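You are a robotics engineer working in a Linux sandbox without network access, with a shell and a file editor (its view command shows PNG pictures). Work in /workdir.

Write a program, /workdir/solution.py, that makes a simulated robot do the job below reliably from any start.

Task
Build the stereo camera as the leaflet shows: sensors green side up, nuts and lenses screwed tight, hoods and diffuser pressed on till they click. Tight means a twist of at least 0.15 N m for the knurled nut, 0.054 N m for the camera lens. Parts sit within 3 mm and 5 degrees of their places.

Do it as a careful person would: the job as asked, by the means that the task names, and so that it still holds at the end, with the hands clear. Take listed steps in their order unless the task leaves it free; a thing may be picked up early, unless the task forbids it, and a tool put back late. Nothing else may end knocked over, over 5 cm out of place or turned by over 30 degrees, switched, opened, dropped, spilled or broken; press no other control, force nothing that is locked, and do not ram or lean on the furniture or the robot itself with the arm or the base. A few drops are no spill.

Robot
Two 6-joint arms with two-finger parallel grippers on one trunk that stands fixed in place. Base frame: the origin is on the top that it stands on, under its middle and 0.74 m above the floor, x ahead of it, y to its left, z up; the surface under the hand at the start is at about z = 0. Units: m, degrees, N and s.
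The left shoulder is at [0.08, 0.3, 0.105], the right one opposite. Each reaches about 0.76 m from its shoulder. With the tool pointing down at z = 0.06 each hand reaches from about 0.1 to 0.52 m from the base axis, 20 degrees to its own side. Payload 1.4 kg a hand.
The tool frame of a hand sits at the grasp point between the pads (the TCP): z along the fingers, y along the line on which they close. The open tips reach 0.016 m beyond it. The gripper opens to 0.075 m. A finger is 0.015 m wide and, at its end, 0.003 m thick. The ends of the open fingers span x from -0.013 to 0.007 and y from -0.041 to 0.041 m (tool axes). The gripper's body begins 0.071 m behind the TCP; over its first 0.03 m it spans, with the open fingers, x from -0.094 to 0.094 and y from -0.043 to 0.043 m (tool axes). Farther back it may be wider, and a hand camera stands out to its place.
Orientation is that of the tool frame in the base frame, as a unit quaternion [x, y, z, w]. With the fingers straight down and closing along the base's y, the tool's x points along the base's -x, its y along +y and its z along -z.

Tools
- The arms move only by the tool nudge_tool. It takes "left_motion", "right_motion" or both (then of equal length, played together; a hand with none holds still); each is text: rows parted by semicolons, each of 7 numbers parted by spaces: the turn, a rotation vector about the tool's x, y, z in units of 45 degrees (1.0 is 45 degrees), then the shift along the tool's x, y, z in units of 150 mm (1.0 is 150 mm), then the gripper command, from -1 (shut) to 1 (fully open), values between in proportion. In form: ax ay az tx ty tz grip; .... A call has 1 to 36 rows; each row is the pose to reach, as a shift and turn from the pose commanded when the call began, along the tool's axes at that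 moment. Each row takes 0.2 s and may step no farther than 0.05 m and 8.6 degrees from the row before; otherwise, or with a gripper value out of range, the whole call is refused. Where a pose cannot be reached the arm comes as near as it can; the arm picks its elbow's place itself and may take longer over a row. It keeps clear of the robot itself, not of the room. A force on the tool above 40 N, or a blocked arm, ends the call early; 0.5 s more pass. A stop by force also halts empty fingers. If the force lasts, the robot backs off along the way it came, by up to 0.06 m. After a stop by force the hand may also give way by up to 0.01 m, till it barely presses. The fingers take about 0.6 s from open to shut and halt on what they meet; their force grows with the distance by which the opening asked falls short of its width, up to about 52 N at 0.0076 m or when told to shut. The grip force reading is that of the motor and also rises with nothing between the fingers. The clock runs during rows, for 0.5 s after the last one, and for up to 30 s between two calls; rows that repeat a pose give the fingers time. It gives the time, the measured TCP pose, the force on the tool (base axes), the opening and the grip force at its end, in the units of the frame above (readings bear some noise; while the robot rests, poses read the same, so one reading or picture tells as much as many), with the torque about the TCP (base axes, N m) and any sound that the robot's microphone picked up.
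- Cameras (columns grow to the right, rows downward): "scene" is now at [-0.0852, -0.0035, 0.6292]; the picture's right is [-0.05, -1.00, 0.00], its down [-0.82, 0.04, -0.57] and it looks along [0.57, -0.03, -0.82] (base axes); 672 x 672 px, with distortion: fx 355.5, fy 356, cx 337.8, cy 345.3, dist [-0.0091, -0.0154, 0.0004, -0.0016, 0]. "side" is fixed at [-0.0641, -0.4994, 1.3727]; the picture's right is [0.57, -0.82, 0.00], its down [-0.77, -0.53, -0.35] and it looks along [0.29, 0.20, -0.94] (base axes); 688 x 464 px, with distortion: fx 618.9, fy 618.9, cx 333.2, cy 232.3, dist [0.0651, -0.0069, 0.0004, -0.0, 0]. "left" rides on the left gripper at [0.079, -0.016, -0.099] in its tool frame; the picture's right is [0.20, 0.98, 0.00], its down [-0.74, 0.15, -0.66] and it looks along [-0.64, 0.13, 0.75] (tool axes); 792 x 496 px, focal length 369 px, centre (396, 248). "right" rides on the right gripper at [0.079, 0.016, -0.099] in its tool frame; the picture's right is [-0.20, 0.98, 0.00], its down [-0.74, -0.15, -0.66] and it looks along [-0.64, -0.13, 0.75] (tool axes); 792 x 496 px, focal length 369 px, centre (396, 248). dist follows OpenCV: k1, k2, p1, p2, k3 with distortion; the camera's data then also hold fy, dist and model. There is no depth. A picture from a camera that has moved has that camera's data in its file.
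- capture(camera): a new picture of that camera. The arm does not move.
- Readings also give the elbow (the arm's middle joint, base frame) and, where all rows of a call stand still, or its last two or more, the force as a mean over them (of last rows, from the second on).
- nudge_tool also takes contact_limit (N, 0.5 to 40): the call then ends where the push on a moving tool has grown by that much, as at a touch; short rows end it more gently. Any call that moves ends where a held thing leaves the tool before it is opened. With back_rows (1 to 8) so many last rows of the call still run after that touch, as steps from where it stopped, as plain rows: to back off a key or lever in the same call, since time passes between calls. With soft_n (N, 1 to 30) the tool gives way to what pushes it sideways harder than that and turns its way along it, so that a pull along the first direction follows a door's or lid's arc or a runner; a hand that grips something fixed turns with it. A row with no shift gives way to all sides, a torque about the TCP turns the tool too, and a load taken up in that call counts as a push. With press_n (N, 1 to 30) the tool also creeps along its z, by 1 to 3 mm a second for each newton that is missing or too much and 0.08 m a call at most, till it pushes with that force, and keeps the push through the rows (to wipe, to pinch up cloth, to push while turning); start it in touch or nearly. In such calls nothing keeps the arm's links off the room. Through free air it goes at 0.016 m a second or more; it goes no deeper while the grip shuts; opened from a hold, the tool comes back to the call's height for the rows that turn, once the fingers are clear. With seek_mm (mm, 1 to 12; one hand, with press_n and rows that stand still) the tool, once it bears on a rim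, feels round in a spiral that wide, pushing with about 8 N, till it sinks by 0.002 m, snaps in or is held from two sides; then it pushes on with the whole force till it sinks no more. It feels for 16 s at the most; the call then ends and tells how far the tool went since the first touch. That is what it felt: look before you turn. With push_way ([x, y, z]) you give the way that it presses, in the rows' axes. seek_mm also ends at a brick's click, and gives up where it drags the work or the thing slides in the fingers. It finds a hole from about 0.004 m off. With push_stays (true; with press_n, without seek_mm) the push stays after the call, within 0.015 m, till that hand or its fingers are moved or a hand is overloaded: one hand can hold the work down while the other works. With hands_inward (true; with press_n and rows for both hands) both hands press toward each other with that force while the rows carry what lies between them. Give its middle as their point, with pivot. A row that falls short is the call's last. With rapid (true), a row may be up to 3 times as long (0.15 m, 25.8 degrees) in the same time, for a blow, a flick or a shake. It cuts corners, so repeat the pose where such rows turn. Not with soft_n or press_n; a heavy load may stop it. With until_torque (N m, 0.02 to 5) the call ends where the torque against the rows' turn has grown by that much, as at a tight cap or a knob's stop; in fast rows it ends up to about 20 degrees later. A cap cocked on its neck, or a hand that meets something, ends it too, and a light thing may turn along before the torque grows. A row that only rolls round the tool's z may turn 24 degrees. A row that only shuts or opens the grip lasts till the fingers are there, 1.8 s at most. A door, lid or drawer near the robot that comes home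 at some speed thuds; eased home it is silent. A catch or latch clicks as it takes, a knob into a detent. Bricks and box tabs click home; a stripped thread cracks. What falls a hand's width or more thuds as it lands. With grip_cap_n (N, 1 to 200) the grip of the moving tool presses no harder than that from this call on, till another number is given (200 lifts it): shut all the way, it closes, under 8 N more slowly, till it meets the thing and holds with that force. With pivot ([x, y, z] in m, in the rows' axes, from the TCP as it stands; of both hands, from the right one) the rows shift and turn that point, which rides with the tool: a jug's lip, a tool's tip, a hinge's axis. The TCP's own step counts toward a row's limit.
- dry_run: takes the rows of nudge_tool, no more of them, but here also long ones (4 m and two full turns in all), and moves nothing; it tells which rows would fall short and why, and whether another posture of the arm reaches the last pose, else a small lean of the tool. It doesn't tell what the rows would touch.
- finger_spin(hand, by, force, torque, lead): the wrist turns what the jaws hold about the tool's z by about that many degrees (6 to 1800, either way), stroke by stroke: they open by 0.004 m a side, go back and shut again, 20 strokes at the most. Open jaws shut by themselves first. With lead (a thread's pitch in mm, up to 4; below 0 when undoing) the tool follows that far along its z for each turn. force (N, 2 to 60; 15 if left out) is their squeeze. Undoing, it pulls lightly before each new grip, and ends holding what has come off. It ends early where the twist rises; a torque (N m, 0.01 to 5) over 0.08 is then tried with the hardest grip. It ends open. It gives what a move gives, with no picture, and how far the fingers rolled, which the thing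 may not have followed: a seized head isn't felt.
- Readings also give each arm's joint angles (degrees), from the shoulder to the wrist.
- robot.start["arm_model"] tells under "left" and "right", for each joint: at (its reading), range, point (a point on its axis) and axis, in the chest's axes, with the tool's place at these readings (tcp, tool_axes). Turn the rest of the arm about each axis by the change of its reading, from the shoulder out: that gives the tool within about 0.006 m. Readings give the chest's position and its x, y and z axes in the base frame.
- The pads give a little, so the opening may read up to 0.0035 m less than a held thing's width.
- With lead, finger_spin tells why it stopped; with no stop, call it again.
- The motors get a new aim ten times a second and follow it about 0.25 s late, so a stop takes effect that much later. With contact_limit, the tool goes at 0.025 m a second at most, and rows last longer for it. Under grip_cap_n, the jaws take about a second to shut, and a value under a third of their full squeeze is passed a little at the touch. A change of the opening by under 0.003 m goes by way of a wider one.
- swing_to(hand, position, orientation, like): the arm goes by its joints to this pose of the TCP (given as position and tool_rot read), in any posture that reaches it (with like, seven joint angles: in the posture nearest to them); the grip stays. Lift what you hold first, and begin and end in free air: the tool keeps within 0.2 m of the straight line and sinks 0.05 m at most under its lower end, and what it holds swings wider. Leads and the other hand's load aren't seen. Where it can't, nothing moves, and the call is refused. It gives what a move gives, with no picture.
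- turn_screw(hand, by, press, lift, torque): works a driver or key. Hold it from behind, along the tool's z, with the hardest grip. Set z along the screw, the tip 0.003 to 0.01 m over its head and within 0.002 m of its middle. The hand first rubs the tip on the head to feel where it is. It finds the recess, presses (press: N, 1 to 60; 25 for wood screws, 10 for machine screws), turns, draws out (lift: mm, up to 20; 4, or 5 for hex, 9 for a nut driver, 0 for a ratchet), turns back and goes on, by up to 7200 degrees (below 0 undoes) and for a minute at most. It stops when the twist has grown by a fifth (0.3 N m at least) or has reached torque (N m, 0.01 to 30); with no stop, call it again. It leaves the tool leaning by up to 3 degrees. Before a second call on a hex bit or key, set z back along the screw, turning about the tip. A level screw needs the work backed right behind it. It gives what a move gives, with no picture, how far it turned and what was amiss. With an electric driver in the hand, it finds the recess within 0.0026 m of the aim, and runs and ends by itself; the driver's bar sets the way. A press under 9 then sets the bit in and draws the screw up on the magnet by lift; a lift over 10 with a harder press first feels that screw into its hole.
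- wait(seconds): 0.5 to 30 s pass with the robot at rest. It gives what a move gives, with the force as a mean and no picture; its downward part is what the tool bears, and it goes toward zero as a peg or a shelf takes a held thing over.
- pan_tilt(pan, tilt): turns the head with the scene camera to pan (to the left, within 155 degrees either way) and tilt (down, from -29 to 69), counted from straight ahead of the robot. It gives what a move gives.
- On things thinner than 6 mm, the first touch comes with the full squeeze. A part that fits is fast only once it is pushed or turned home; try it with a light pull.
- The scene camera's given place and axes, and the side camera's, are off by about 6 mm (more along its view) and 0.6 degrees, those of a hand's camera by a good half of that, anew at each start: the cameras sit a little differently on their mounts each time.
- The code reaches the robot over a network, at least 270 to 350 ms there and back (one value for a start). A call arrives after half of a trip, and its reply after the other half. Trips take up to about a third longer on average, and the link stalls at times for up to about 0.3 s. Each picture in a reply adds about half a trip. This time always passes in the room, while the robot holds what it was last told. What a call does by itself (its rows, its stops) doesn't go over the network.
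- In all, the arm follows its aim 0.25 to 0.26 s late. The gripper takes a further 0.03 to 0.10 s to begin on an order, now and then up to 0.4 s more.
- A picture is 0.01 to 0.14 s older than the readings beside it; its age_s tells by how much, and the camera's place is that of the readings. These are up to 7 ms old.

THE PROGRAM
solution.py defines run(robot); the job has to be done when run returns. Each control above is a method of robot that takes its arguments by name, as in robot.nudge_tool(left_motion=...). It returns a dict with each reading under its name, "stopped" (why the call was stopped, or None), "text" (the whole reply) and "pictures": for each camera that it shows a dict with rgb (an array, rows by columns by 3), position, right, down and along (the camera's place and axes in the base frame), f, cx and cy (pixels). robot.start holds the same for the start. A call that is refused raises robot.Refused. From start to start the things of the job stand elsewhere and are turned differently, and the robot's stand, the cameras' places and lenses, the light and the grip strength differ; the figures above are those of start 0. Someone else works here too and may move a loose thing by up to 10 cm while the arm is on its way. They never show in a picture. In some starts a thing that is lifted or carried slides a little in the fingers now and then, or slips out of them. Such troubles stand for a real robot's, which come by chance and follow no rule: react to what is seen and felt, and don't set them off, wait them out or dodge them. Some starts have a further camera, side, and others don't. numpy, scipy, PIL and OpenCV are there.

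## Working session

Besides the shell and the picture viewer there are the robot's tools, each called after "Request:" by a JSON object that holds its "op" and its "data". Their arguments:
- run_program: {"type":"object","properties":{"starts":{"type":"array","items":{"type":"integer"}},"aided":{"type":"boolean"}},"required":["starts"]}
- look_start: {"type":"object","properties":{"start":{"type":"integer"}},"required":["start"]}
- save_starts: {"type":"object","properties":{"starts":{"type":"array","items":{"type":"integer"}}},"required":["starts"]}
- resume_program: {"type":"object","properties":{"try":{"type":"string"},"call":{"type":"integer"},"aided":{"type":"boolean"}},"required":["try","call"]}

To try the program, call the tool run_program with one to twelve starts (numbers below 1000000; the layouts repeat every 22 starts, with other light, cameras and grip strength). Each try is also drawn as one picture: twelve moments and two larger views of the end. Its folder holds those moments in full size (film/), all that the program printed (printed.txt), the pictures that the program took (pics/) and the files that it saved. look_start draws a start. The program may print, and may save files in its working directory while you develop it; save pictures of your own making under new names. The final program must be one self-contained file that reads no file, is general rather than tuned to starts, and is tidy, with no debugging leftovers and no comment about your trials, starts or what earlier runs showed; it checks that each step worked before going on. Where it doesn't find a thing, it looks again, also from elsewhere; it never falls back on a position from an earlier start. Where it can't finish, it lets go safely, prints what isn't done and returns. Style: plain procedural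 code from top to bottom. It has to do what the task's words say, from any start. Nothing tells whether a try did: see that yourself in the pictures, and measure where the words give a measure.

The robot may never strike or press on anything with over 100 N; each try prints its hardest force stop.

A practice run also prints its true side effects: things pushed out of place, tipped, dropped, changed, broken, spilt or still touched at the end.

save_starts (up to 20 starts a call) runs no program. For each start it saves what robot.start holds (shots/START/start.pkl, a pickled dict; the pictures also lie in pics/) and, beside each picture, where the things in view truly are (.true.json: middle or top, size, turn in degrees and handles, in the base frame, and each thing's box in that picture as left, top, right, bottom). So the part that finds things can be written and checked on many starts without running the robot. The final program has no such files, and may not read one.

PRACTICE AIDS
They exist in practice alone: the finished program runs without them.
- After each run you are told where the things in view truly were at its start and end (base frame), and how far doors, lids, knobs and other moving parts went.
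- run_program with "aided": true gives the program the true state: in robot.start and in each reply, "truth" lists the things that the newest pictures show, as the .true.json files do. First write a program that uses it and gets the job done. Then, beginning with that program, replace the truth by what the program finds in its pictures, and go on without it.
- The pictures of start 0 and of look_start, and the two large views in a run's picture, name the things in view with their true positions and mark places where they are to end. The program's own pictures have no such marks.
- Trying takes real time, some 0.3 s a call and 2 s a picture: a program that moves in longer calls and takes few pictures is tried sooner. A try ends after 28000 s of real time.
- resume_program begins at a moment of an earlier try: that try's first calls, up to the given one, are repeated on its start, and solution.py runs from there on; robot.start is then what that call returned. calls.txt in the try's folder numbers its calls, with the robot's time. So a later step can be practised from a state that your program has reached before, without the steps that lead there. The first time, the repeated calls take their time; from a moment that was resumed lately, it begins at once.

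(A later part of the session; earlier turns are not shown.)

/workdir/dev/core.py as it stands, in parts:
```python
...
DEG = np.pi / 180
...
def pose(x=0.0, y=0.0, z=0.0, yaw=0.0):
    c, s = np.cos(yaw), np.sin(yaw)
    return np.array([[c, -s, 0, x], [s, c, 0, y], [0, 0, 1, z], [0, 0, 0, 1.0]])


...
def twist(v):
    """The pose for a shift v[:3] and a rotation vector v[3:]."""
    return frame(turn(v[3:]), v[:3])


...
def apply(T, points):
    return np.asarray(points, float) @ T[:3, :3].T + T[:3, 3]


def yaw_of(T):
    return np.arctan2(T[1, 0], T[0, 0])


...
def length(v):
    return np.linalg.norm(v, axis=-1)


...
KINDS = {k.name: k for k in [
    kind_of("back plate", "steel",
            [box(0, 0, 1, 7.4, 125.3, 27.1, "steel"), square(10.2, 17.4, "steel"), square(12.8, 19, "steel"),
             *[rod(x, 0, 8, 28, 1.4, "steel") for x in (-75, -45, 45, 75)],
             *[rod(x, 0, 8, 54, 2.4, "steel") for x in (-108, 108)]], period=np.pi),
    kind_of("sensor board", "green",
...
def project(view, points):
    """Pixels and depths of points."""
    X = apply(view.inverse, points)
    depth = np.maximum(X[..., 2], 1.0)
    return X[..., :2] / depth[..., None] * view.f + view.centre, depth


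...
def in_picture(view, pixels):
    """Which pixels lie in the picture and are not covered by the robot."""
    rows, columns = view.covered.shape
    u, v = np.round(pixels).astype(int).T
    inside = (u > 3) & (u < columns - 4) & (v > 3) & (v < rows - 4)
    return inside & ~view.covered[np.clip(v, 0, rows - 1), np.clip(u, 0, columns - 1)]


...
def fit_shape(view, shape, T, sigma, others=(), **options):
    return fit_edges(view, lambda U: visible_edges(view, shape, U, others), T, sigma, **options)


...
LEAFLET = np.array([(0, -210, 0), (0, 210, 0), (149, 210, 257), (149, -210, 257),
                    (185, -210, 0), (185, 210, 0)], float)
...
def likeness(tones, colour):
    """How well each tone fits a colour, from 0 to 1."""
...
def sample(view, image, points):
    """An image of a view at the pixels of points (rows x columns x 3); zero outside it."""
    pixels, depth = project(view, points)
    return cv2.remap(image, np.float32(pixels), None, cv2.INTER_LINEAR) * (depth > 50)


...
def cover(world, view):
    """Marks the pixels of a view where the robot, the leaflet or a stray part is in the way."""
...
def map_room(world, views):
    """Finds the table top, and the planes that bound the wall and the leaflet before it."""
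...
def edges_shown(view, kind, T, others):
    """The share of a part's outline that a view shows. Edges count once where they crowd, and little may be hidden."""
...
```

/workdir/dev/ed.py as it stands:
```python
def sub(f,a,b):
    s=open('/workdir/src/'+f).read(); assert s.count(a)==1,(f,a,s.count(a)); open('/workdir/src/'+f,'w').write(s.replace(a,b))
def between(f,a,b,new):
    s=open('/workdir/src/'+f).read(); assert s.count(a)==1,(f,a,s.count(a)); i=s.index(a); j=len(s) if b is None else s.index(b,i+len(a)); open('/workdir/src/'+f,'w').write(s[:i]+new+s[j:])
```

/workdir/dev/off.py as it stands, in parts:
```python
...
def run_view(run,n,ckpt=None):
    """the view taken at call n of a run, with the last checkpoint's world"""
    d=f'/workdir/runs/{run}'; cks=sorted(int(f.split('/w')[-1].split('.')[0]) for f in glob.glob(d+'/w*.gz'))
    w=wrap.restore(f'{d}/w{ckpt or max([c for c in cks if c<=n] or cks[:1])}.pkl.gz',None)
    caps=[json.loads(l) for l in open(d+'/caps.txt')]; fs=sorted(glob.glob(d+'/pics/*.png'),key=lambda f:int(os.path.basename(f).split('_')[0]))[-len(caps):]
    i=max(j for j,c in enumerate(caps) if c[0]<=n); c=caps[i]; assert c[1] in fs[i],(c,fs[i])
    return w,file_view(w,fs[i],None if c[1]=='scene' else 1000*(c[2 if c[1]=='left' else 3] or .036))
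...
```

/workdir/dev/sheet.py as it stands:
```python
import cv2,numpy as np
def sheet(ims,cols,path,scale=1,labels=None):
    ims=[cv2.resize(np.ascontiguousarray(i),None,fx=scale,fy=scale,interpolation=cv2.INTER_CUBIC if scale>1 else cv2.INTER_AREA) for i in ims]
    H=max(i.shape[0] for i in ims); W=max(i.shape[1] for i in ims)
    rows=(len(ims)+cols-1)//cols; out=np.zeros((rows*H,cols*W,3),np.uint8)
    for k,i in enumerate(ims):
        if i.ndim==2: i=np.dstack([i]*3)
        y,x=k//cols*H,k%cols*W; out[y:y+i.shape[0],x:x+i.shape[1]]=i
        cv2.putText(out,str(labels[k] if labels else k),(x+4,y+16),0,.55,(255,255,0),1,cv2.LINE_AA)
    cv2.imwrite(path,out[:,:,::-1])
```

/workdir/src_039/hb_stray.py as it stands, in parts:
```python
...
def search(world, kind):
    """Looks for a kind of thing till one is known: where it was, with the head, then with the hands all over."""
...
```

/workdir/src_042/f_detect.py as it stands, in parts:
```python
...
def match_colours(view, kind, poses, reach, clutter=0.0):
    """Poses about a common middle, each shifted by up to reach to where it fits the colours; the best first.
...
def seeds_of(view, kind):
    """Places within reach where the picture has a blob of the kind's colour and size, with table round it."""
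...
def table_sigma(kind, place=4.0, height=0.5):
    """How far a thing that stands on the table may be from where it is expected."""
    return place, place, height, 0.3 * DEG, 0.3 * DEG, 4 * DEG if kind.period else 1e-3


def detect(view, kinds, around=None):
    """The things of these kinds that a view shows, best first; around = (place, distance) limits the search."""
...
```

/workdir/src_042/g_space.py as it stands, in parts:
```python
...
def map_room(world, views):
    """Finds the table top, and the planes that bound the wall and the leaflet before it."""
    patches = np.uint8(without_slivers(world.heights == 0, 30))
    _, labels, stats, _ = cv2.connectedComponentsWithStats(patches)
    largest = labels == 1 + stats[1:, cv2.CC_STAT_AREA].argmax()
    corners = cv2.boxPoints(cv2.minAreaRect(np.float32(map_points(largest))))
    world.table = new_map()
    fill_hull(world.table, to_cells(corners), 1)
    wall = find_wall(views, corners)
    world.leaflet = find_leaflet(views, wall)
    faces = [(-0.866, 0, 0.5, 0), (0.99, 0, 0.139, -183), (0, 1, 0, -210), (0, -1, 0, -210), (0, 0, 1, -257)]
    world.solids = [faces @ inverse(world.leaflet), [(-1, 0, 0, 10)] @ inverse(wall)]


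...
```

View /workdir/view/c.png

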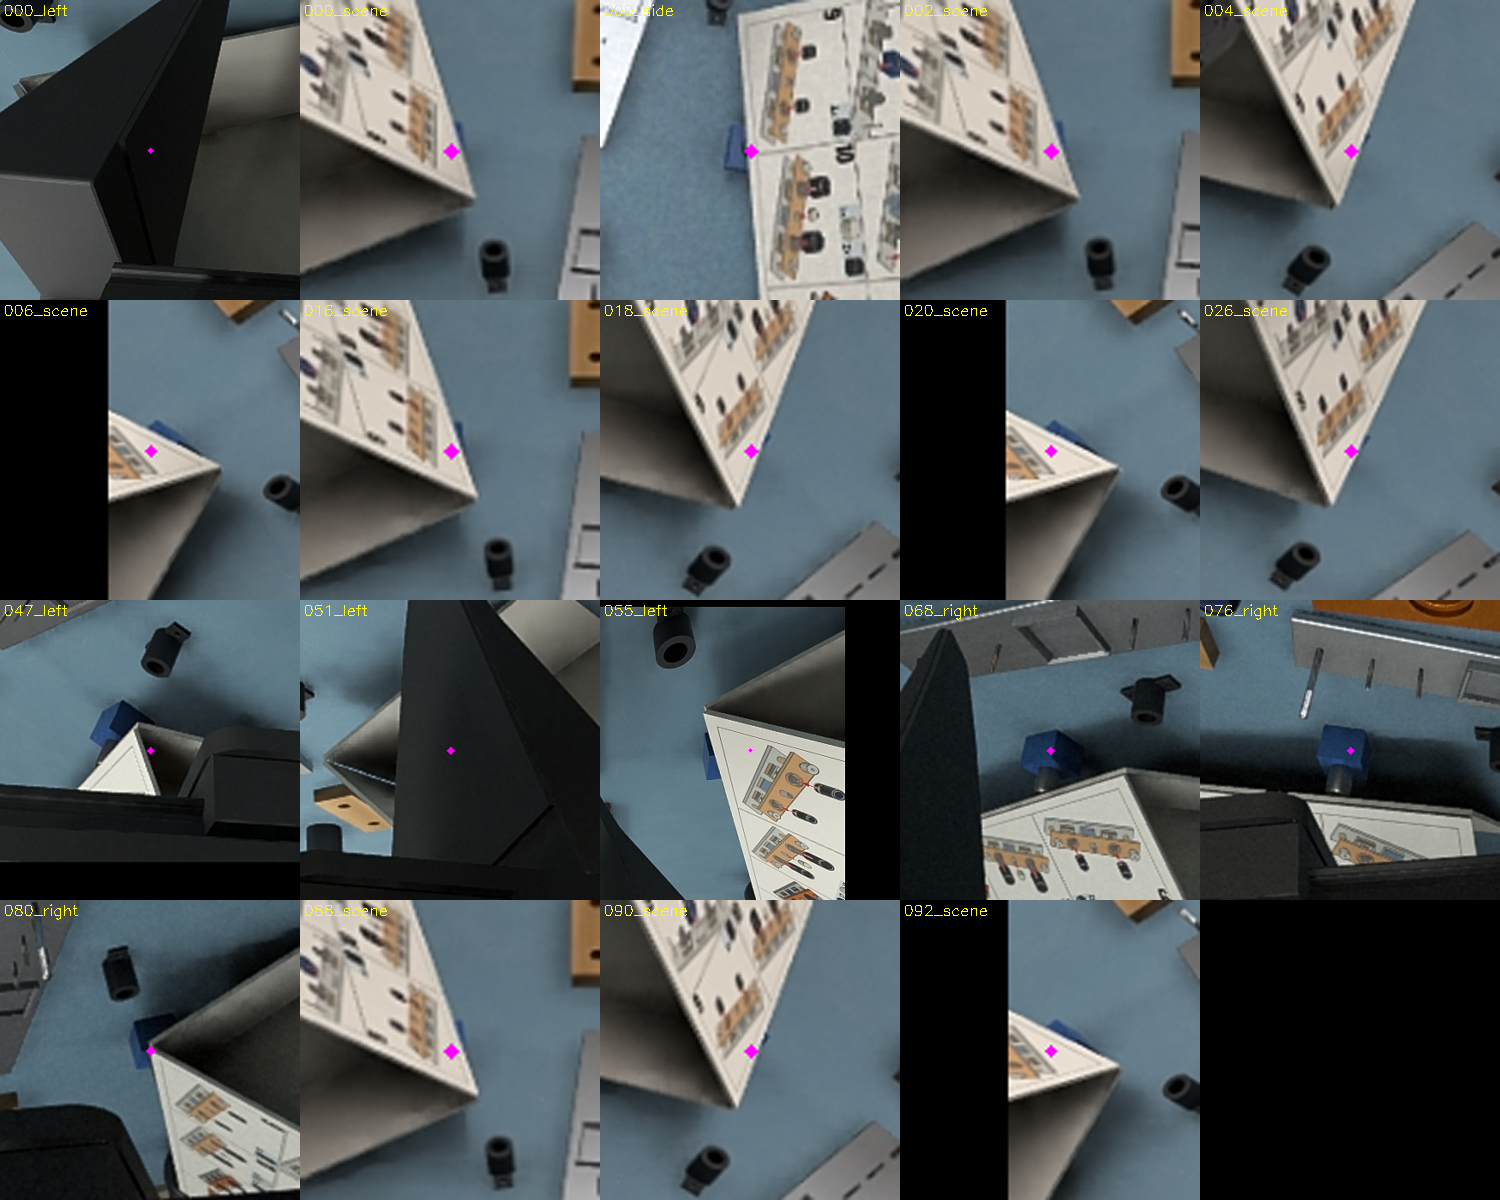

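```bash
cd /workdir; cat src/h_survey.py; grep -n "LEAFLET" src/*.py; grep -n "def find_wall" -A62 src/f_detect.py
```

```text
# ---------------------------------------------------------------- keeping track of the things

def known(world, kind):
    """The things of a kind, the most trusted first."""
    return sorted((thing for thing in world.things if thing.kind.name == kind.name), key=lambda thing: -thing.trust)


def forget(world, things):
    world.things = [thing for thing in world.things if not any(thing is other for other in things)]


def miss(world, kind, T, trusted=True):
    """Notes that a part is no longer at T. If it truly was, it may now lie anywhere round there."""
    world.missed.append(Record(kind=kind, place=T[:3, 3], to_check=trusted))
    if trusted:
        np.maximum(world.heights, heights_of([([rod(0, 0, 0, 45, 110, ANY)], pose(*T[:2, 3]))]), out=world.heights)


def give_up(world, thing):
    forget(world, [thing])
    miss(world, thing.kind, thing.spot.pose, thing.trust > 0.6 and world.surveyed)


def grounded(view, one, thing):
    """The upright pose in which a detection would show as it does: as high as the thing, or else as is usual."""
    rest, middle = thing.spot.pose[2, 3] if thing else one.kind.rest, 0.7 * one.kind.shape[0].z1
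    x, y, _ = on_level(view, project(view, apply(one.pose, (0, 0, middle)))[0], rest + middle)
    return pose(x, y, rest, yaw_of(one.pose))


def facing_like(kind, T, yaw):
    """Of the poses that are alike for this kind, the one nearest to a yaw."""
    lack = wrap(yaw - yaw_of(T))
    return T @ pose(yaw=lack - (wrap(lack, kind.period) if kind.period else 0))


def pair_up(world, view, found, doubt):
    """Pairs detections with known things that lie within doubt of them and agree on a common shift."""
    pairs = [(one, thing, (grounded(view, one, thing) - thing.spot.pose)[:2, 3])
             for one in found for thing in known(world, one.kind)
             if one.thing is None and thing.shot is not view.shot and not astray(thing)]
    pairs = [pair for pair in pairs if length(pair[2]) < doubt + 3 * pair[0].grain]
    if not pairs:
        return
    shifts = np.array([shift for _, _, shift in pairs])
    agreement = np.exp(-(length(shifts[:, None] - shifts) / (8 + doubt / 4)) ** 2)
    agreement = agreement[(agreement.sum(1) - length(shifts) / (4 * doubt)).argmax()]
    for k in np.argsort(-agreement):
        one, thing, _ = pairs[k]
        if agreement[k] > 0.1 and one.thing is None and thing.shot is not view.shot:
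            one.thing, thing.shot = thing, view.shot
            one.pose = facing_like(one.kind, one.pose, yaw_of(thing.spot.pose))
            add_sighting(world, view, thing, one.pose)
    before = view.pose
    calibrate(world)
    place_camera(view, camera_motion(view.shot)[0])
    for one in found:
        one.pose = view.pose @ inverse(before) @ one.pose


def take_note(world, view, one):
    """Lets a detection improve the thing that it shows, or enter as a new thing in place of its rivals."""
    T, trust, thing = grounded(view, one, one.thing), one.score - 0.1 * one.grain, one.thing
    if thing and length((T - thing.spot.pose)[:2, 3]) < 3 + 2 * one.grain:
        if trust > thing.trust and one.kind.radius < 50:
            thing.spot.pose = pose(*thing.spot.pose[:3, 3], yaw_of(T))
        thing.trust = max(thing.trust, trust)
        return
    if trust < 0.48 and any(gone.kind is one.kind and length(gone.place - T[:3, 3]) < 30 for gone in world.missed):
        return
    rivals = [other for other in world.things if other is thing or overlap(one.kind, T, other.kind, other.spot.pose)
              or (other.kind.name == one.kind.name and one.kind.radius > 50)]
    if all(trust > other.trust or other.kind.name == one.kind.name for other in rivals):
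        forget(world, rivals)
        world.things.append(Record(kind=one.kind, spot=Record(pose=T), trust=trust, shot=view.shot))
        add_sighting(world, view, world.things[-1], one.pose)


def find_plate(world, view, kind, doubt):
    """Detections of a plate: followed from where it is known to be, or else looked for afresh."""
    def fitted(poses, share):
        for T in poses:
            pixels, depth = project(view, apply(T, np.linspace((-120, 0, 5), (120, 0, 5), 13)))
            if np.mean(in_picture(view, pixels) & (depth > 50)) > share:
                T, support, _ = fit_shape(view, kind.shape, T, (6, 6, 3, DEG, DEG, 3 * DEG),
                                          search=int(doubt), reaches=(6, 4, 3, 2, 1.5))
                if support > 0.62:
                    return [Record(kind=kind, pose=T, score=support, thing=None, grain=depth.mean() / view.f)]
        return []

    if any(astray(thing) for thing in known(world, kind)):
        return []
    last = [thing.spot.pose for thing in known(world, kind)]
    return fitted(last, 0.35) or fitted([facing_like(kind, one.pose, yaw_of(last[0]) if last else world.work_yaw)
                                         for one in detect(view, [kind]) if one.colours > 0.45], 0.6)


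def shows_table(view, thing):
    """Whether a view shows bare table where the thing should stand."""
    body = thing.kind.shape[0]
    pixels, depth = project(view, apply(thing.spot.pose, rim(body, (body.z0 + body.z1) / 2, -2)))
    tones = cv2.remap(view.tones, np.float32(pixels[None]), None, cv2.INTER_LINEAR)
    return depth.min() > 50 and in_picture(view, pixels).all() and likeness(tones, "table").mean() > 0.85


def on_work(world, view, one):
    """Whether a detection is only a part that is built in already."""
    middle = apply(one.pose, [(0, 0, one.kind.height / 2)])
    return any(hidden(work.kind.shape, apply(inverse(work.spot.pose), view.pose[:3, 3]),
                      apply(inverse(work.spot.pose), middle), 2)[0] for work in known(world, world.work_kind))


def observe(world, view, around=None, doubts=(12,)):
    """Brings things, calibration and maps up to date with a view.

    doubts tell how far off the view may be at first. False if it shows too little to go by.
    """
    kinds = list({step.kind.name: step.kind for step, _ in world.to_do}.values())
    if any(arm.load for arm in world.arms.values()):
        kinds = []
    found = [one for one in detect(cover(world, view), [kind for kind in kinds if kind.radius < 50], around)
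             if one.score > 0.55 and not on_work(world, view, one)]
    for doubt in doubts:
        pair_up(world, view, found, doubt)
    if doubts[0] > 12 and view.shot.owner.hand and sum(one.thing is not None for one in found) < 2:
        return False
    for kind in [world.work_kind] + [kind for kind in kinds if kind.radius > 50]:
        found += find_plate(world, view, kind, 12)
    pair_up(world, view, found, 12)
    for one in found:
        take_note(world, view, one)
    for thing in world.things:
        if thing.shot is not view.shot and shows_table(view, thing):
            give_up(world, thing)
    if world.surveyed or view.shot.owner is world.head:
        carve(world, view)
    return True


def head_views(world, pans=(0, 50, -50)):
    """Turns the head to each pan and takes a picture."""
    views = []
    for pan in pans:
        note(world, world.robot.pan_tilt(pan=pan, tilt=58))
        views.append(look(world, world.head))
    return views


def look_round(world, pans=(0, 50, -50)):
    for view in head_views(world, pans):
        observe(world, view)


def look_at_room(world):
    """Maps the table, the wall and the leaflet anew with the head's camera; returns its views."""
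    views, world.leaflet = head_views(world), None
    for view in views:
        carve(world, cover(world, view))
    map_room(world, views)
    return views


def look_behind_arms(world):
    """Leans the arms forward and looks at what they hid; returns the photos."""
    photos = []
    for arm in world.arms.values():
        with suppress(NoWay):
            park(world, arm, (-25, -10, 5, -40), lean=25)
        view, = head_views(world, [55 * SIDE[arm.hand]])
        observe(world, view)
        photos.append(view.photo)
        park(world, arm)
    return photos


def look_from_aside(world, arm, targets, taken):
    """Takes a hand to a posture, unlike those taken, from which its camera sees many targets; returns which."""
    random, hull, choices = np.random.default_rng(len(taken)), hull_of(arm, 75), []
    space, view = obstacles(world), Record(**vars(arm.blank))
    for _ in range(600):
        bearing, radius, z, roll, pitch = random.uniform((-2.3, 130, 95, -1.7, 0), (2.3, 560, 170, 1.7, 0.6))
        x, y, _ = arm_base(arm.hand) + radius * about(2, bearing)[:, 0]
        T = leaned(arm.hand, tool_down(x, y, z, bearing + roll), pitch * random.integers(2))
        q = joints_for(arm.hand, T)
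        if slack(q) > 8 * DEG:
            place_camera(view, T @ arm.mount)
            pixels, depth = project(view, targets)
            worth = in_picture(view, pixels) * (depth > 60) * np.minimum(1, 280 / np.maximum(depth, 1)) ** 2
            novelty = min([1.2] + [length((q - other) * (1, 1, 1, 1, 1, 0.6)) for other in taken])
            choices.append((np.sqrt(worth.sum()) * novelty, T, worth > 0.4))
    for _, T, in_view in sorted(choices, key=lambda choice: -choice[0]):
        q = joints_at(arm, T)
        if slack(q) > 0 and intrusion(space, arm, q, hull) <= (0 if world.surveyed else -12):
            taken.append(q)
            travel(world, space, arm, q, 75)
            return in_view
    raise NoWay("there is no place to look from")


def calibrate_arm(world, arm):
    """Looks at the things from several sides, to learn where the hand and its camera truly are; returns the photos."""
    set_opening(world, arm, 75)
    view, taken, photos, mounted = look(world, arm), [], [], False
    arm.blank = Record(f=view.f, centre=view.centre, covered=view.covered)
    for _ in range(10):
        targets = np.vstack([apply(thing.spot.pose, [(x, 0, 10)]) for thing in world.things
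                             for x in ((-100, 0, 100) if thing.kind.radius > 50 else (0,))])
        with suppress(NoWay):
            look_from_aside(world, arm, targets, taken)
            view = look(world, arm)
            mounted = mounted or calibrate_mount(arm, view)
            if observe(world, refresh(view), doubts=((70, 30, 12), (35, 12), (20, 12))[min(len(photos), 2)]):
                photos.append(view.photo)
        if len(photos) == 5:
            break
    park(world, arm)
    return photos


def look_into_shadows(world, arm):
    """Looks at the places next to parts, on an arm's side, that no picture has shown to be free."""
    taken = []
    for _ in range(3):
        places = map_points(obstacles(world).unknown > 45, 4)
        gaps = length(places[:, None] - [thing.spot.pose[:2, 3] for thing in world.things]).min(1)
        places = places[(gaps < 50) & (SIDE[arm.hand] * places[:, 1] > 0)]
        if len(places) > 4:
            with suppress(NoWay):
                look_from_aside(world, arm, np.c_[places, np.full(len(places), 10)], taken)
                observe(world, look(world, arm))
    park(world, arm)


def survey(world):
    """Finds the things and what stands round them, and calibrates head and arms."""
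    look_at_room(world)
    for arm in world.arms.values():
        above = [within_reach(arm, raised(arm.command, z)) for z in np.arange(10, 320 - arm.command[2, 3], 30)]
        follow(world, arm, [T for T in above if T is not None])
    for arm in world.arms.values():
        park(world, arm)
    for view in look_at_room(world):
        observe(world, refresh(view), doubts=(35, 12))
    photos = look_behind_arms(world) + [photo for arm in world.arms.values() for photo in calibrate_arm(world, arm)]
    world.heights = new_map(TALL)
    for photo in photos:
        carve(world, cover(world, develop(photo)))
    for view in look_at_room(world):
        observe(world, refresh(view))
    world.surveyed = True
    for arm in world.arms.values():
        look_into_shadows(world, arm)
src/f_detect.py:6:LEAFLET = np.array([(0, -210, 0), (0, 210, 0), (149, 210, 257), (149, -210, 257),
src/f_detect.py:244:        solids.append(apply(world.leaflet, LEAFLET * (1, 1.03, 1.03)))
src/g_space.py:101:    fill_hull(explained, to_cells(apply(world.leaflet, LEAFLET)), 1)
180:def find_wall(views, corners):
181-    """Of the table's sides, the one that has the wall over it: the pose of its middle, x into the wall."""
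182-    layers = [(2 * likeness(view.tones, "wall") - 0.5) * ~view.covered for view in views]
183-    sides = []
184-    for a, b, c in zip(corners, np.roll(corners, 1, axis=0), np.roll(corners, 2, axis=0)):
185-        strip = np.array([np.linspace((*a, z), (*b, z), 40) for z in (40, 80, 120, 160)])
186-        score = sum(sample(view, layer, strip).sum() for view, layer in zip(views, layers))
187-        sides.append((score, pose(*(a + b) / 2, 0, np.arctan2(*(b - c)[::-1]))))
188-    return max(sides, key=lambda side: side[0])[1]
189-
190-
191-def find_leaflet(views, wall):
192-    """The pose of the leaflet's foot. It stands before the wall, with paper on its face and table before it."""
193-    def on_face(across, up):
194-        return np.array([(u * 0.5, a, u * 0.866) for a in across for u in up])
195-
196-    across, up = np.linspace(-195, 195, 9), np.linspace(12, 285, 7)
197-    face, foot = on_face(across, up), on_face(across, [0]) - (15, 0, 0)
198-    beside = np.vstack([on_face((-225, 225), up[2:]), on_face(across, [312])])
199-    layers = []
200-    for view in views:
201-        paper = cv2.morphologyEx(likeness(view.tones, "paper"), cv2.MORPH_CLOSE, np.ones((9, 9)))
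202-        table = likeness(view.tones, "table")
203-        layers.append([cv2.GaussianBlur(layer * ~view.covered, (0, 0), 2)
204-                       for layer in (2 * paper - 1 - table, 4 * table - 2 - 2 * paper, 0.45 - 1.5 * paper)])
205-
206-    def best_of(xs, ys, yaws):
207-        best, places = (-np.inf,), np.array([(x, y, 0) for x in xs for y in ys], np.float32)
208-        for yaw in yaws:
209-            score = sum(sample(view, image, apply(wall, places[:, None] + apply(pose(yaw=yaw), points))).sum(1)
210-                        for view, images in zip(views, layers) for image, points in zip(images, (face, foot, beside)))
211-            best = max(best, (score.max(), *places[score.argmax(), :2], yaw))
212-        return best[1:]
213-
214-    x, y, yaw = best_of(np.arange(-300, -180, 12), np.arange(-400, 400, 16), np.arange(-16, 17, 4) * DEG)
215-    steps = np.arange(-4, 5) * 3
216-    x, y, yaw = best_of(x + steps, y + steps, yaw + steps * 0.25 * DEG)
217-    return wall @ pose(x, y, 0, yaw)
218-
219-
220-def fill_solid(view, mask, corners):
221-    """Marks where a convex solid shows, as far as it lies before the camera."""
222-    pixels, depth = project(view, corners)
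223-    if depth.min() <= 25 < depth.max():
224-        pixels, depth = project(view, np.linspace(corners[:, None], corners[None], 12).reshape(-1, 3))
225-    if depth.max() > 25:
226-        fill_hull(mask, pixels[depth > 25], 1)
227-
228-
229-def astray(thing):
230-    """Whether a thing does not stand the way such things are laid out."""
231-    return thing.spot.pose[2, 2] < 0.995 or abs(thing.spot.pose[2, 3] - thing.kind.rest) > 3
232-
233-
234-def cover(world, view):
235-    """Marks the pixels of a view where the robot, the leaflet or a stray part is in the way."""
236-    mask = np.uint8(view.covered)
237-    balls = [robot_balls(hand, q, OPEN_HAND)[:7 if hand == view.shot.owner.hand else None]
238-             for hand, q in view.joints.items()]
239-    solids = [ball[:3] + (ball[3] + 5) * BALL for ball in np.vstack([TRUNK, *balls])]
240-    solids += [corners_of(foot, 5) for foot in ARM_FEET]
241-    solids += [apply(thing.spot.pose, corners_of(e, 2)) for thing in filter(astray, world.things)
242-               for e in thing.kind.shape]
```

```bash
cd /workdir; sed -n 1,178p src/f_detect.py; sed -n 242,250p src/f_detect.py; cat dev/t_leaf.py | head -30; sed -n 150,200p dev/wrap.py
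```

```text
# ---------------------------------------------------------------- finding things in pictures

CELL, MAP_CORNER, MAP_SIZE = 2.0, np.array([-400.0, -950.0]), (700, 950)
LEAFLET = np.array([(0, -210, 0), (0, 210, 0), (149, 210, 257), (149, -210, 257),
                    (185, -210, 0), (185, 210, 0)], float)
BALL = np.array([p / length(p) for p in np.mgrid[-1:2, -1:2, -1:2].reshape(3, -1).T if p.any()])


def tones_of(rgb):
    """Brightness, redness and greenness of each pixel."""
    logs = np.log(cv2.GaussianBlur(rgb.astype(np.float32), (0, 0), 0.7) + 8)
    return logs @ np.float32([[1 / 3, 1, -0.5], [1 / 3, 0, 1], [1 / 3, -1, -0.5]])


def table_tone(tones, expected=None):
    """The tone of the table top: near that expected, or else that of the bluest of the large surfaces."""
    tones = tones[::4, ::4].reshape(-1, 3)
    if expected is None:
        greyish = tones[(tones[:, 0] > 3.9) & (np.abs(tones[:, 1:] - (-0.25, 0.06)) < (0.4, 0.08)).all(1)]
        expected = np.percentile(greyish, 25, axis=0)
    for _ in range(2):
        near = tones[(np.abs(tones - expected) < (0.9, 0.12, 0.05)).all(1)]
        expected = np.median(near, axis=0) if len(near) > 300 else expected
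    return np.float32(expected)


def likeness(tones, colour):
    """How well each tone fits a colour, from 0 to 1."""
    best = 0
    for ranges in COLOURS[colour]:
        low, high = np.float32(ranges[::2]), np.float32(ranges[1::2])
        off = [(channel - np.clip(channel, a, b)) / np.float32(soft)
               for channel, a, b, soft in zip(cv2.split(tones), low, high, (0.15, 0.06, 0.035))]
        best = np.maximum(best, cv2.exp(-np.minimum(off[0] ** 2 + off[1] ** 2 + off[2] ** 2, 20)))
    return best


def to_cells(xy):
    return (np.asarray(xy)[..., :2] - MAP_CORNER) / CELL


def from_above(view, image, z=0.0, step=1):
    """An image of a view laid out on the map (every step-th cell), as if all it shows were at the height z."""
    lens = np.array([[view.f, 0, view.centre[0]], [0, view.f, view.centre[1]], [0, 0, 1]])
    plane = np.array([[CELL * step, 0, MAP_CORNER[0]], [0, CELL * step, MAP_CORNER[1]], [0, 0, z], [0, 0, 1]])
    H = lens @ view.inverse[:3] @ plane
    columns, rows = MAP_SIZE[0] // step, MAP_SIZE[1] // step
    laid = cv2.warpPerspective(np.float32(image), H, (columns, rows), flags=cv2.INTER_LINEAR | cv2.WARP_INVERSE_MAP)
    depth = np.float32(H[2, 0] * np.arange(columns)) + np.float32(H[2, 1] * np.arange(rows)[:, None] + H[2, 2])
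    return laid * ((depth > 30) & (depth < 3.2 * (view.pose[2, 3] - z)))


def fill_hull(image, pixels, value):
    corners = np.round(np.clip(pixels, -5000, 5000) * 8).astype(np.int32)
    cv2.fillConvexPoly(image, cv2.convexHull(corners), value, shift=3)


def rim(e, z, grow=0.0):
    """The corners of a solid's cross-section at the height z."""
    angles = np.arange(16) * np.pi / 8
    unit = [(-1, -1), (1, -1), (1, 1), (-1, 1)] if e.kind == "box" else np.c_[np.cos(angles), np.sin(angles)]
    return np.c_[np.multiply(unit, (e.a + grow, e.b + grow)) + (e.x, e.y), np.full(len(unit), z)]


def corners_of(e, grow=0.0):
    return np.vstack([rim(e, e.z0, grow), rim(e, e.z1, grow)])


def heights_spanned(kind, T):
    """The lowest and the highest point of a part at T."""
    heights = apply(T, np.vstack([corners_of(e) for e in kind.shape] + [(0, 0, 0)]))[:, 2]
    return heights.min(), heights.max()


def painted(view, shape, T, size):
    """The shape's silhouette in a square view, and the part of it that has each colour."""
    names = [ANY, *COLOURS]
    labels, eye = np.zeros((size, size), np.uint8), apply(inverse(T), view.pose[:3, 3])
    for e in sorted(shape, key=lambda e: e.z1 * np.sign(eye[2])):
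        if e.z1 > e.z0:
            fill_hull(labels, project(view, apply(T, corners_of(e)))[0], 1 + names.index(e.side))
        if eye[2] > e.z1:
            fill_hull(labels, project(view, apply(T, rim(e, e.z1)))[0], 1 + names.index(e.top))
    return labels > 0, {names[k - 1]: labels == k for k in np.unique(labels) if k > 1}


def match_colours(view, kind, poses, reach, clutter=0.0):
    """Poses about a common middle, each shifted by up to reach to where it fits the colours; the best first.

    Table is expected round the part; clutter tells how far any other colour than its own will do as well.
    """
    middle = apply(poses[0], (0, 0, kind.shape[0].z1 / 2))
    scale = max(1.1, kind.radius / 40)
    half, slide = int((np.hypot(kind.radius, kind.height * 0.75) + 8) / scale), int(np.ceil(reach / scale))
    along = middle - view.pose[:3, 3]
    right = np.cross(view.pose[:3, 1], along)
    axes = np.array([v / length(v) for v in (right, np.cross(along, right), along)]).T
    patch = Record(f=length(along) / scale, centre=np.full(2, float(half)))
    place_camera(patch, frame(axes, view.pose[:3, 3]))
    grid = np.dstack([*np.meshgrid(*[np.arange(-half - slide, half + slide + 1) / patch.f] * 2)])
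    source = project(view, apply(patch.pose, 100 * np.dstack([grid, np.ones(grid.shape[:2])])))[0].astype(np.float32)
    tones = cv2.remap(view.tones, source, None, cv2.INTER_LINEAR)
    seen = cv2.remap(np.uint8(~view.covered), source, None, cv2.INTER_NEAREST) > 0
    maps = {colour: np.where(seen, likeness(tones, colour), np.float32(0.5))
            for colour in {"table", "wood", kind.colour} | {c for e in kind.shape for c in (e.top, e.side) if c}}
    ground = np.max([maps["table"], maps["wood"] * (1.0 if kind.rest else 0.5), clutter * (1 - maps[kind.colour])], 0)

    def share(likely, mask):
        return cv2.matchTemplate(likely, np.float32(mask / mask.sum()), cv2.TM_CCORR)

    matches = []
    for T in poses:
        silhouette, colours = painted(patch, kind.shape, T, 2 * half + 1)
        if colours:
            away = cv2.distanceTransform(np.uint8(~silhouette), cv2.DIST_L2, 3)
            weights = {colour: np.sqrt(mask.sum()) for colour, mask in colours.items()}
            score = sum(weights[c] * share(maps[c], colours[c]) for c in colours) / sum(weights.values())
            score = score * share(ground, (away > 1.5) & (away < 5))
            row, column = np.unravel_index(score.argmax(), score.shape)
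            moved = on_level(patch, patch.centre + (column - slide, row - slide), middle[2]) - middle
            matches.append((score.max(), pose(*moved) @ T))
    return sorted(matches, key=lambda match: -match[0]) or [(0.0, poses[0])]


def seeds_of(view, kind):
    """Places within reach where the picture has a blob of the kind's colour and size, with table round it."""
    (step, contrast), level = (2, 1.5) if kind.radius < 50 else (5, 1.1), kind.rest + 0.7 * kind.shape[0].z1
    blob, ground = (from_above(view, likeness(view.tones, colour) * ~view.covered, level, step)
                    for colour in (kind.colour, "table"))
    size = int(1.9 * kind.radius / CELL / step) | 1
    near = cv2.GaussianBlur(cv2.blur(blob, (size, size)), (0, 0), size / 6)
    wide = 2 * size + 9
    peaks = ((near == cv2.dilate(near, np.ones((size // 2 | 1,) * 2))) & (near > 0.12)
             & (cv2.blur(ground, (wide, wide)) > 0.25) & (near > contrast * cv2.blur(blob, (wide, wide))))
    seeds = np.argwhere(peaks)[:, ::-1] * step * CELL + MAP_CORNER
    return [seed for seed in seeds if min(length(seed - arm_base(hand)[:2]) for hand in SIDE) < 830]


def table_sigma(kind, place=4.0, height=0.5):
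    """How far a thing that stands on the table may be from where it is expected."""
    return place, place, height, 0.3 * DEG, 0.3 * DEG, 4 * DEG if kind.period else 1e-3


def detect(view, kinds, around=None):
    """The things of these kinds that a view shows, best first; around = (place, distance) limits the search."""
    found = []
    for kind in kinds:
        yaws = np.arange(0, kind.period or 0.01, min(4.5 / kind.radius, 15 * DEG) if kind.radius < 50 else 4 * DEG)
        for seed in seeds_of(view, kind):
            if around is None or length(seed - around[0][:2]) < around[1]:
                colours, T = match_colours(view, kind, [pose(*seed, kind.rest, yaw) for yaw in yaws],
                                           5 + 0.3 * kind.radius)[0]
                if colours > 0.4:
                    T, edges, _ = fit_shape(view, kind.shape, T, table_sigma(kind), reaches=(3, 2, 1.5))
                    found.append(Record(kind=kind, pose=T, colours=colours, score=0.7 * colours + 0.3 * edges,
                                        thing=None, grain=length(T[:3, 3] - view.pose[:3, 3]) / view.f))
    kept = []
    for one in sorted(found, key=lambda one: -one.score):
        if not any(overlap(one.kind, one.pose, other.kind, other.pose) for other in kept):
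            kept.append(one)
    return kept


def overlap(kind, T, other, U):
    """Whether the bodies of two things at T and U would lie in each other."""
    if other.radius > kind.radius:
        return overlap(other, U, kind, T)
    x, y, _ = np.abs(apply(inverse(T), U[:3, 3]))
    return np.hypot(max(0, x - kind.shape[0].a + kind.width / 2), y) < 0.45 * (kind.width + other.width)


def sample(view, image, points):
    """An image of a view at the pixels of points (rows x columns x 3); zero outside it."""
    pixels, depth = project(view, points)
    return cv2.remap(image, np.float32(pixels), None, cv2.INTER_LINEAR) * (depth > 50)

               for e in thing.kind.shape]
    if world.leaflet is not None:
        solids.append(apply(world.leaflet, LEAFLET * (1, 1.03, 1.03)))
    for corners in solids:
        fill_solid(view, mask, corners)
    view.covered = mask > 0
    return view
from off import *
ims=[]
for run in sys.argv[1:]:
    n=min(int(f.split('/w')[-1].split('.')[0]) for f in glob.glob(f'../runs/{run}/w*.gz'))
    vs=[run_view(run,m,n) for m in (n-4,n-2,n)]; w=vs[0][0]; views=[v for _,v in vs]; old=w.leaflet; w.leaflet=None
    for v in views: cover(w,v)
    map_room(w,views); print(run,old[:2,3],yaw_of(old)/DEG,'->',w.leaflet[:2,3],yaw_of(w.leaflet)/DEG)
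    v=max(views,key=lambda v:-length(project(v,apply(w.leaflet,(75,0,128)))[0]-v.centre)); im=v.rgb.copy()
    for T,c in ((old,(255,0,0)),(w.leaflet,(0,255,0))):
        px=project(v,apply(T,LEAFLET))[0].astype(np.int32); cv2.polylines(im,[px[:4]],True,c,1); cv2.polylines(im,[px[[0,3,4]],px[[1,2,5]]],True,c,1)
    ims.append(im[:520])
sheet(ims,min(len(ims),4),'../view/c.png',1 if len(ims)<3 else .62,sys.argv[1:])
            if 'left_opening' in r: G.op=[r['left_opening'],r['right_opening']]
            if k=='capture': G.lastcap=s.n; G.caps.write(json.dumps([s.n,kw['camera'],*G.op])+'\n'); G.caps.flush()
            return r
        return g
def main(robot,resume=None,stop=None,body=None,drops=None,flip=False):
    G.flip=flip
    G.drops=drops; G.places={}
    tofile(); R=G.R=Log(robot); G.true=[]; G.collect=not resume; G.op=[robot.start['left_opening'],robot.start['right_opening']]; G.stop=stop; G.caps=open('caps.txt','w'); G.fits=open('fits.pkl','wb'); install()
    try:
        if resume:
            R.n=int(resume.split('/w')[-1].split('.')[0]); w=restore(resume,R); core.note(w,robot.start)
            if body: return body(w)
            core.new_world=lambda r: w; w.surveyed=True
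        core.run(R)
    except SystemExit: pass
    except BaseException: traceback.print_exc(file=sys.stdout)
    P('end',f'cpu{time.process_time():.0f}')
```

```bash
cd /workdir/dev; cat > t_leaf2.py <<'E'
from off import *
import core
def fl(views, wall, tilts):
    def on_face(across, up):
        return np.array([(u * 0.5, a, u * 0.866) for a in across for u in up])
    across, up = np.linspace(-195, 195, 9), np.linspace(12, 285, 7)
    face, foot = on_face(across, up), on_face(across, [0]) - (15, 0, 0)
    beside = np.vstack([on_face((-225, 225), up[2:]), on_face(across, [312])])
    layers = []
    for view in views:
        paper = cv2.morphologyEx(likeness(view.tones, "paper"), cv2.MORPH_CLOSE, np.ones((9, 9)))
        table = likeness(view.tones, "table")
        layers.append([cv2.GaussianBlur(layer * ~view.covered, (0, 0), 2)
                       for layer in (2 * paper - 1 - table, 4 * table - 2 - 2 * paper, 0.45 - 1.5 * paper)])
    def best_of(xs, ys, yaws, tilt):
        best, places = (-np.inf,), np.array([(x, y, 0) for x in xs for y in ys], np.float32)
        for yaw in yaws:
            score = sum(sample(view, image, apply(wall, places[:, None] + apply(pose(yaw=yaw)@tilt, points))).sum(1)
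                        for view, images in zip(views, layers) for image, points in zip(images, (face, foot, beside)))
            best = max(best, (score.max(), *places[score.argmax(), :2], yaw))
        return best
    out=[]
    for t in tilts:
        tilt=pose(185)@twist((0,0,0,0,t*DEG,0))@pose(-185)
        s,x, y, yaw = best_of(np.arange(-330, -180, 12), np.arange(-400, 400, 16), np.arange(-16, 17, 4) * DEG,tilt)
        steps = np.arange(-4, 5) * 3
        s,x, y, yaw = best_of(x + steps, y + steps, yaw + steps * 0.25 * DEG,tilt)
        out.append((s,t,wall @ pose(x, y, 0, yaw)@tilt,x,yaw))
    return out
ims=[]
for run in sys.argv[1:]:
    caps=[json.loads(l) for l in open(f'../runs/{run}/caps.txt')]
    n=int(re.search(r'\[(\d+) \d+s\] surveyed',open(f'../runs/{run}/out.txt').read())[1])
    ck=min(int(f.split('/w')[-1].split('.')[0]) for f in glob.glob(f'../runs/{run}/w*.gz'))
    ns=[c[0] for c in caps if c[1]=='scene' and c[0]<=n][-3:]
    vs=[run_view(run,m,ck) for m in ns]; w=vs[0][0]; views=[v for _,v in vs]; old=w.leaflet; w.leaflet=None
    for v in views: cover(w,v)
    got={}
    def grab(views,wall): got['o']=fl(views,wall,(0,5,10,15,20)); return got['o'][0][2]
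    core.find_leaflet=grab; map_room(w,views); o=got['o']
    print(run,' '.join(f'{s:.0f}' for s,*_ in o),'best',max(o,key=lambda x:x[0])[1],'x',o[0][3],f'yaw {o[0][4]/DEG:.0f}',flush=True)
    if len(sys.argv)==2:
      for s,t,T,x,yaw in o: print(t,T[:3,3],yaw_of(T)/DEG,x)
      for v in views[:2]:
        im=v.rgb.copy()
        for k,c in ((0,(255,0,0)),(3,(0,255,0))):
            px=project(v,apply(o[k][2],LEAFLET))[0].astype(np.int32); cv2.polylines(im,[px[:4]],True,c,1); cv2.polylines(im,[px[[0,3,4]],px[[1,2,5]]],True,c,1)
        ims.append(cv2.resize(im[:400,100:600],None,fx=1.5,fy=1.5))
      cv2.imwrite('../view/c.png',np.hstack(ims)[:,:,::-1])
E
python t_leaf2.py 026_start9; python t_leaf2.py $(ls ../runs | grep -E "^(037|039)_")
```

```text
026_start9 112 125 138 176 153 best 15 x -288.0 yaw 17
0 [666. 136.   0.] 106.75000250447806 -288.0
5 [648.8  133.67  16.12] 106.75000250447806 -291.0
10 [665.15 141.68  32.12] 107.50000250447808 -285.0
15 [670.18 145.04  47.88] 106.75000250447806 -285.0
20 [674.78 143.68  63.27] 106.75000250447806 -291.0
037_start100 201 203 193 178 166 best 5 x -204.0 yaw 0
037_start101 181 180 178 169 158 best 0 x -207.0 yaw 2
037_start102 196 197 190 176 167 best 5 x -234.0 yaw -2
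037_start103 181 184 183 175 165 best 5 x -228.0 yaw 1
037_start104 175 177 175 168 160 best 5 x -231.0 yaw 5
037_start105 182 183 170 158 150 best 5 x -219.0 yaw 5
037_start106 190 192 190 182 173 best 5 x -225.0 yaw 0
037_start107 196 196 188 178 170 best 0 x -222.0 yaw -1
037_start108 165 166 163 157 151 best 5 x -234.0 yaw 1
037_start109 185 185 181 172 163 best 0 x -225.0 yaw -3
037_start110 207 208 202 188 176 best 5 x -219.0 yaw -2
037_start111 184 187 185 179 171 best 5 x -252.0 yaw 1
039_start112 177 178 173 163 152 best 5 x -225.0 yaw 5
039_start113 183 182 179 171 158 best 0 x -222.0 yaw 1
039_start114 171 170 158 145 138 best 0 x -219.0 yaw 3
039_start115 184 183 172 167 159 best 0 x -231.0 yaw 1
039_start116 187 182 167 156 149 best 0 x -222.0 yaw 2
039_start117 181 181 178 169 161 best 0 x -240.0 yaw -2
039_start118 183 175 143 123 116 best 0 x -207.0 yaw -1
039_start120 172 173 168 159 150 best 5 x -228.0 yaw -4
039_start121 163 164 162 155 146 best 5 x -222.0 yaw 2
039_start129 184 184 180 172 160 best 5 x -225.0 yaw -2
039_start130 180 182 180 173 166 best 5 x -231.0 yaw 1
039_start133 175 177 177 171 163 best 5 x -240.0 yaw 1
```

View /workdir/view/c.png

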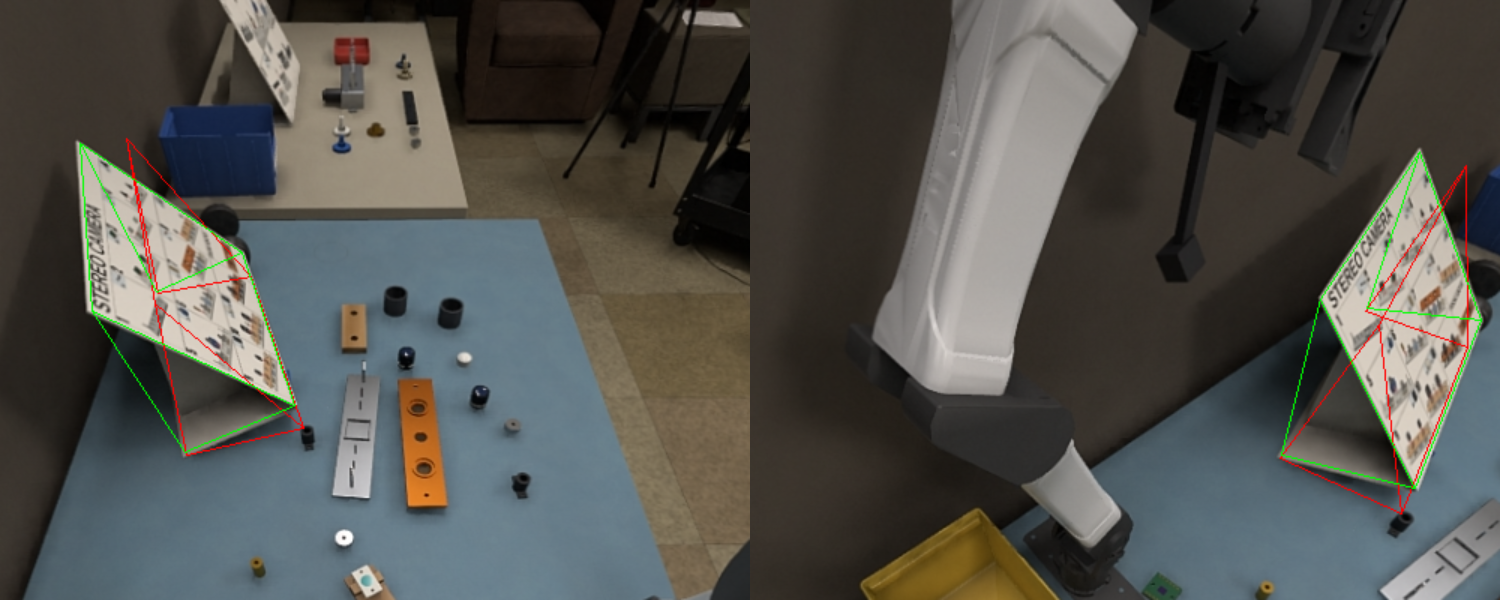

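```bash
cd /workdir; cp -r src src_043; cd dev; python - <<'E'
from ed import *
sub('f_detect.py','''    """The pose of the leaflet's foot. It stands before the wall, with paper on its face and table before it."""
''','''    """The pose of the leaflet's foot, which may be propped up. It stands before the wall, with table before it."""
''')
between('f_detect.py','    def best_of(xs, ys, yaws):','def fill_solid','''    def best_of(xs, ys, yaws, tilts):
        best, places = (-np.inf,), np.array([(x, y, 0) for x in xs for y in ys], np.float32)
        for yaw, tilt in itertools.product(yaws, tilts):
            T = pose(yaw=yaw) @ pose(185) @ twist((0, 0, 0, 0, tilt, 0)) @ pose(-185)
            score = sum(sample(view, image, apply(wall, places[:, None] + apply(T, points))).sum(1)
                        for view, images in zip(views, layers) for image, points in zip(images, (face, foot, beside)))
            x, y, _ = places[score.argmax()]
            if score.max() - 12 * (tilt > 0) > best[0]:
                best = score.max() - 12 * (tilt > 0), x, y, yaw, tilt, wall @ pose(x, y) @ T
        return best[1:]

    x, y, yaw, tilt, _ = best_of(np.arange(-300, -180, 12), np.arange(-400, 400, 16), np.arange(-16, 17, 4) * DEG,
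                                 (0, 12 * DEG))
    steps = np.arange(-4, 5) * 3
    return best_of(x + steps, y + steps, yaw + steps * 0.25 * DEG, [0, *tilt * np.linspace(0.6, 1.4, 7)])[-1]


''')
sub('g_space.py','''    faces = [(-0.866, 0, 0.5, 0), (0.99, 0, 0.139, -183), (0, 1, 0, -210), (0, -1, 0, -210), (0, 0, 1, -257)]
''','''    faces = [(-0.866, 0, 0.5, 0), (0.99, 0, 0.139, -183), (0, 1, 0, -210), (0, -1, 0, -210), (0, 0, 1, -257),
             (0, 0, -1, 0)]
''')
E
cd ..; python dev/build.py; cd dev; cat > t_l9.py <<'E'
from off import *
run='026_start9'
vs=[run_view(run,m,74) for m in (70,72,74)]; w=vs[0][0]; views=[v for _,v in vs]; w.leaflet=None
for v in views: cover(w,v)
t=time.time(); map_room(w,views); print(time.time()-t,w.leaflet[:3,3],yaw_of(w.leaflet)/DEG); L=w.leaflet
print([(t.kind.name,t.spot.pose[:2,3].round(),round(t.trust,2)) for t in w.things if t.trust<.7 or t.kind.name=='projector'])
k=KINDS['projector']; ims=[]
caps=[json.loads(l) for l in open(f'../runs/{run}/caps.txt')]
for c in caps:
    if c[1]=='scene': continue
    w2,v=run_view(run,c[0],74); w2.leaflet=L; T=pose(554,119,0,5*DEG)
    px,d=project(v,apply(T,(0,0,13)))
    if not in_picture(v,px[None])[0]: continue
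    cover(w2,v); seeds=[s for s in seeds_of(v,k) if length(s-(554,119))<30]
    col=match_colours(v,k,[T],6)[0][0]; col2=match_colours(v,k,[T],6,clutter=.9)[0][0]; f=fit_shape(v,k.shape,T,table_sigma(k),reaches=(3,2,1.5))
    det=[(o.pose[:2,3].round(),round(o.score,2)) for o in detect(v,[k])]
    print(c[:2],f'd {d:.0f} seeds',seeds,f'col {col:.2f} {col2:.2f} edges {f[1]:.2f}',f[0][:3,3],f'shown {edges_shown(v,k,f[0],[]):.2f}',det)
    im=v.rgb.copy(); im[v.covered]=im[v.covered]//2+np.uint8([80,0,0]); im=cv2.copyMakeBorder(im,100,100,100,100,0); x,y=px.astype(int)+100; ims.append(cv2.resize(im[y-60:y+60,x-60:x+60],(300,300)))
cv2.imwrite('../view/c.png',np.hstack(ims)[:,:,::-1])
E
python t_l9.py
```

```text
0.4118082523345947 [669.13 145.2   48.5 ] 106.75000250447806
[('sensor board', array([118., 212.]), np.float64(0.64)), ('nut', array([413., 247.]), np.float64(0.37)), ('projector', array([557., 118.]), np.float64(0.38))]
[44, 'left'] d 265 seeds [array([564., 106.])] col 0.39 0.40 edges 0.88 [556.03 118.27  -0.13] shown 0.86 []
[54, 'right'] d 483 seeds [array([556., 110.])] col 0.34 0.54 edges 0.79 [554.22 118.9   -0.  ] shown 0.86 []
[60, 'right'] d 446 seeds [array([556., 106.])] col 0.50 0.75 edges 0.98 [555.49 116.97   0.11] shown 1.00 [(array([556., 117.]), np.float64(0.64))]
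[63, 'right'] d 580 seeds [array([548., 102.])] col 0.33 0.39 edges 0.84 [557.09 118.58   0.04] shown 0.94 []
```

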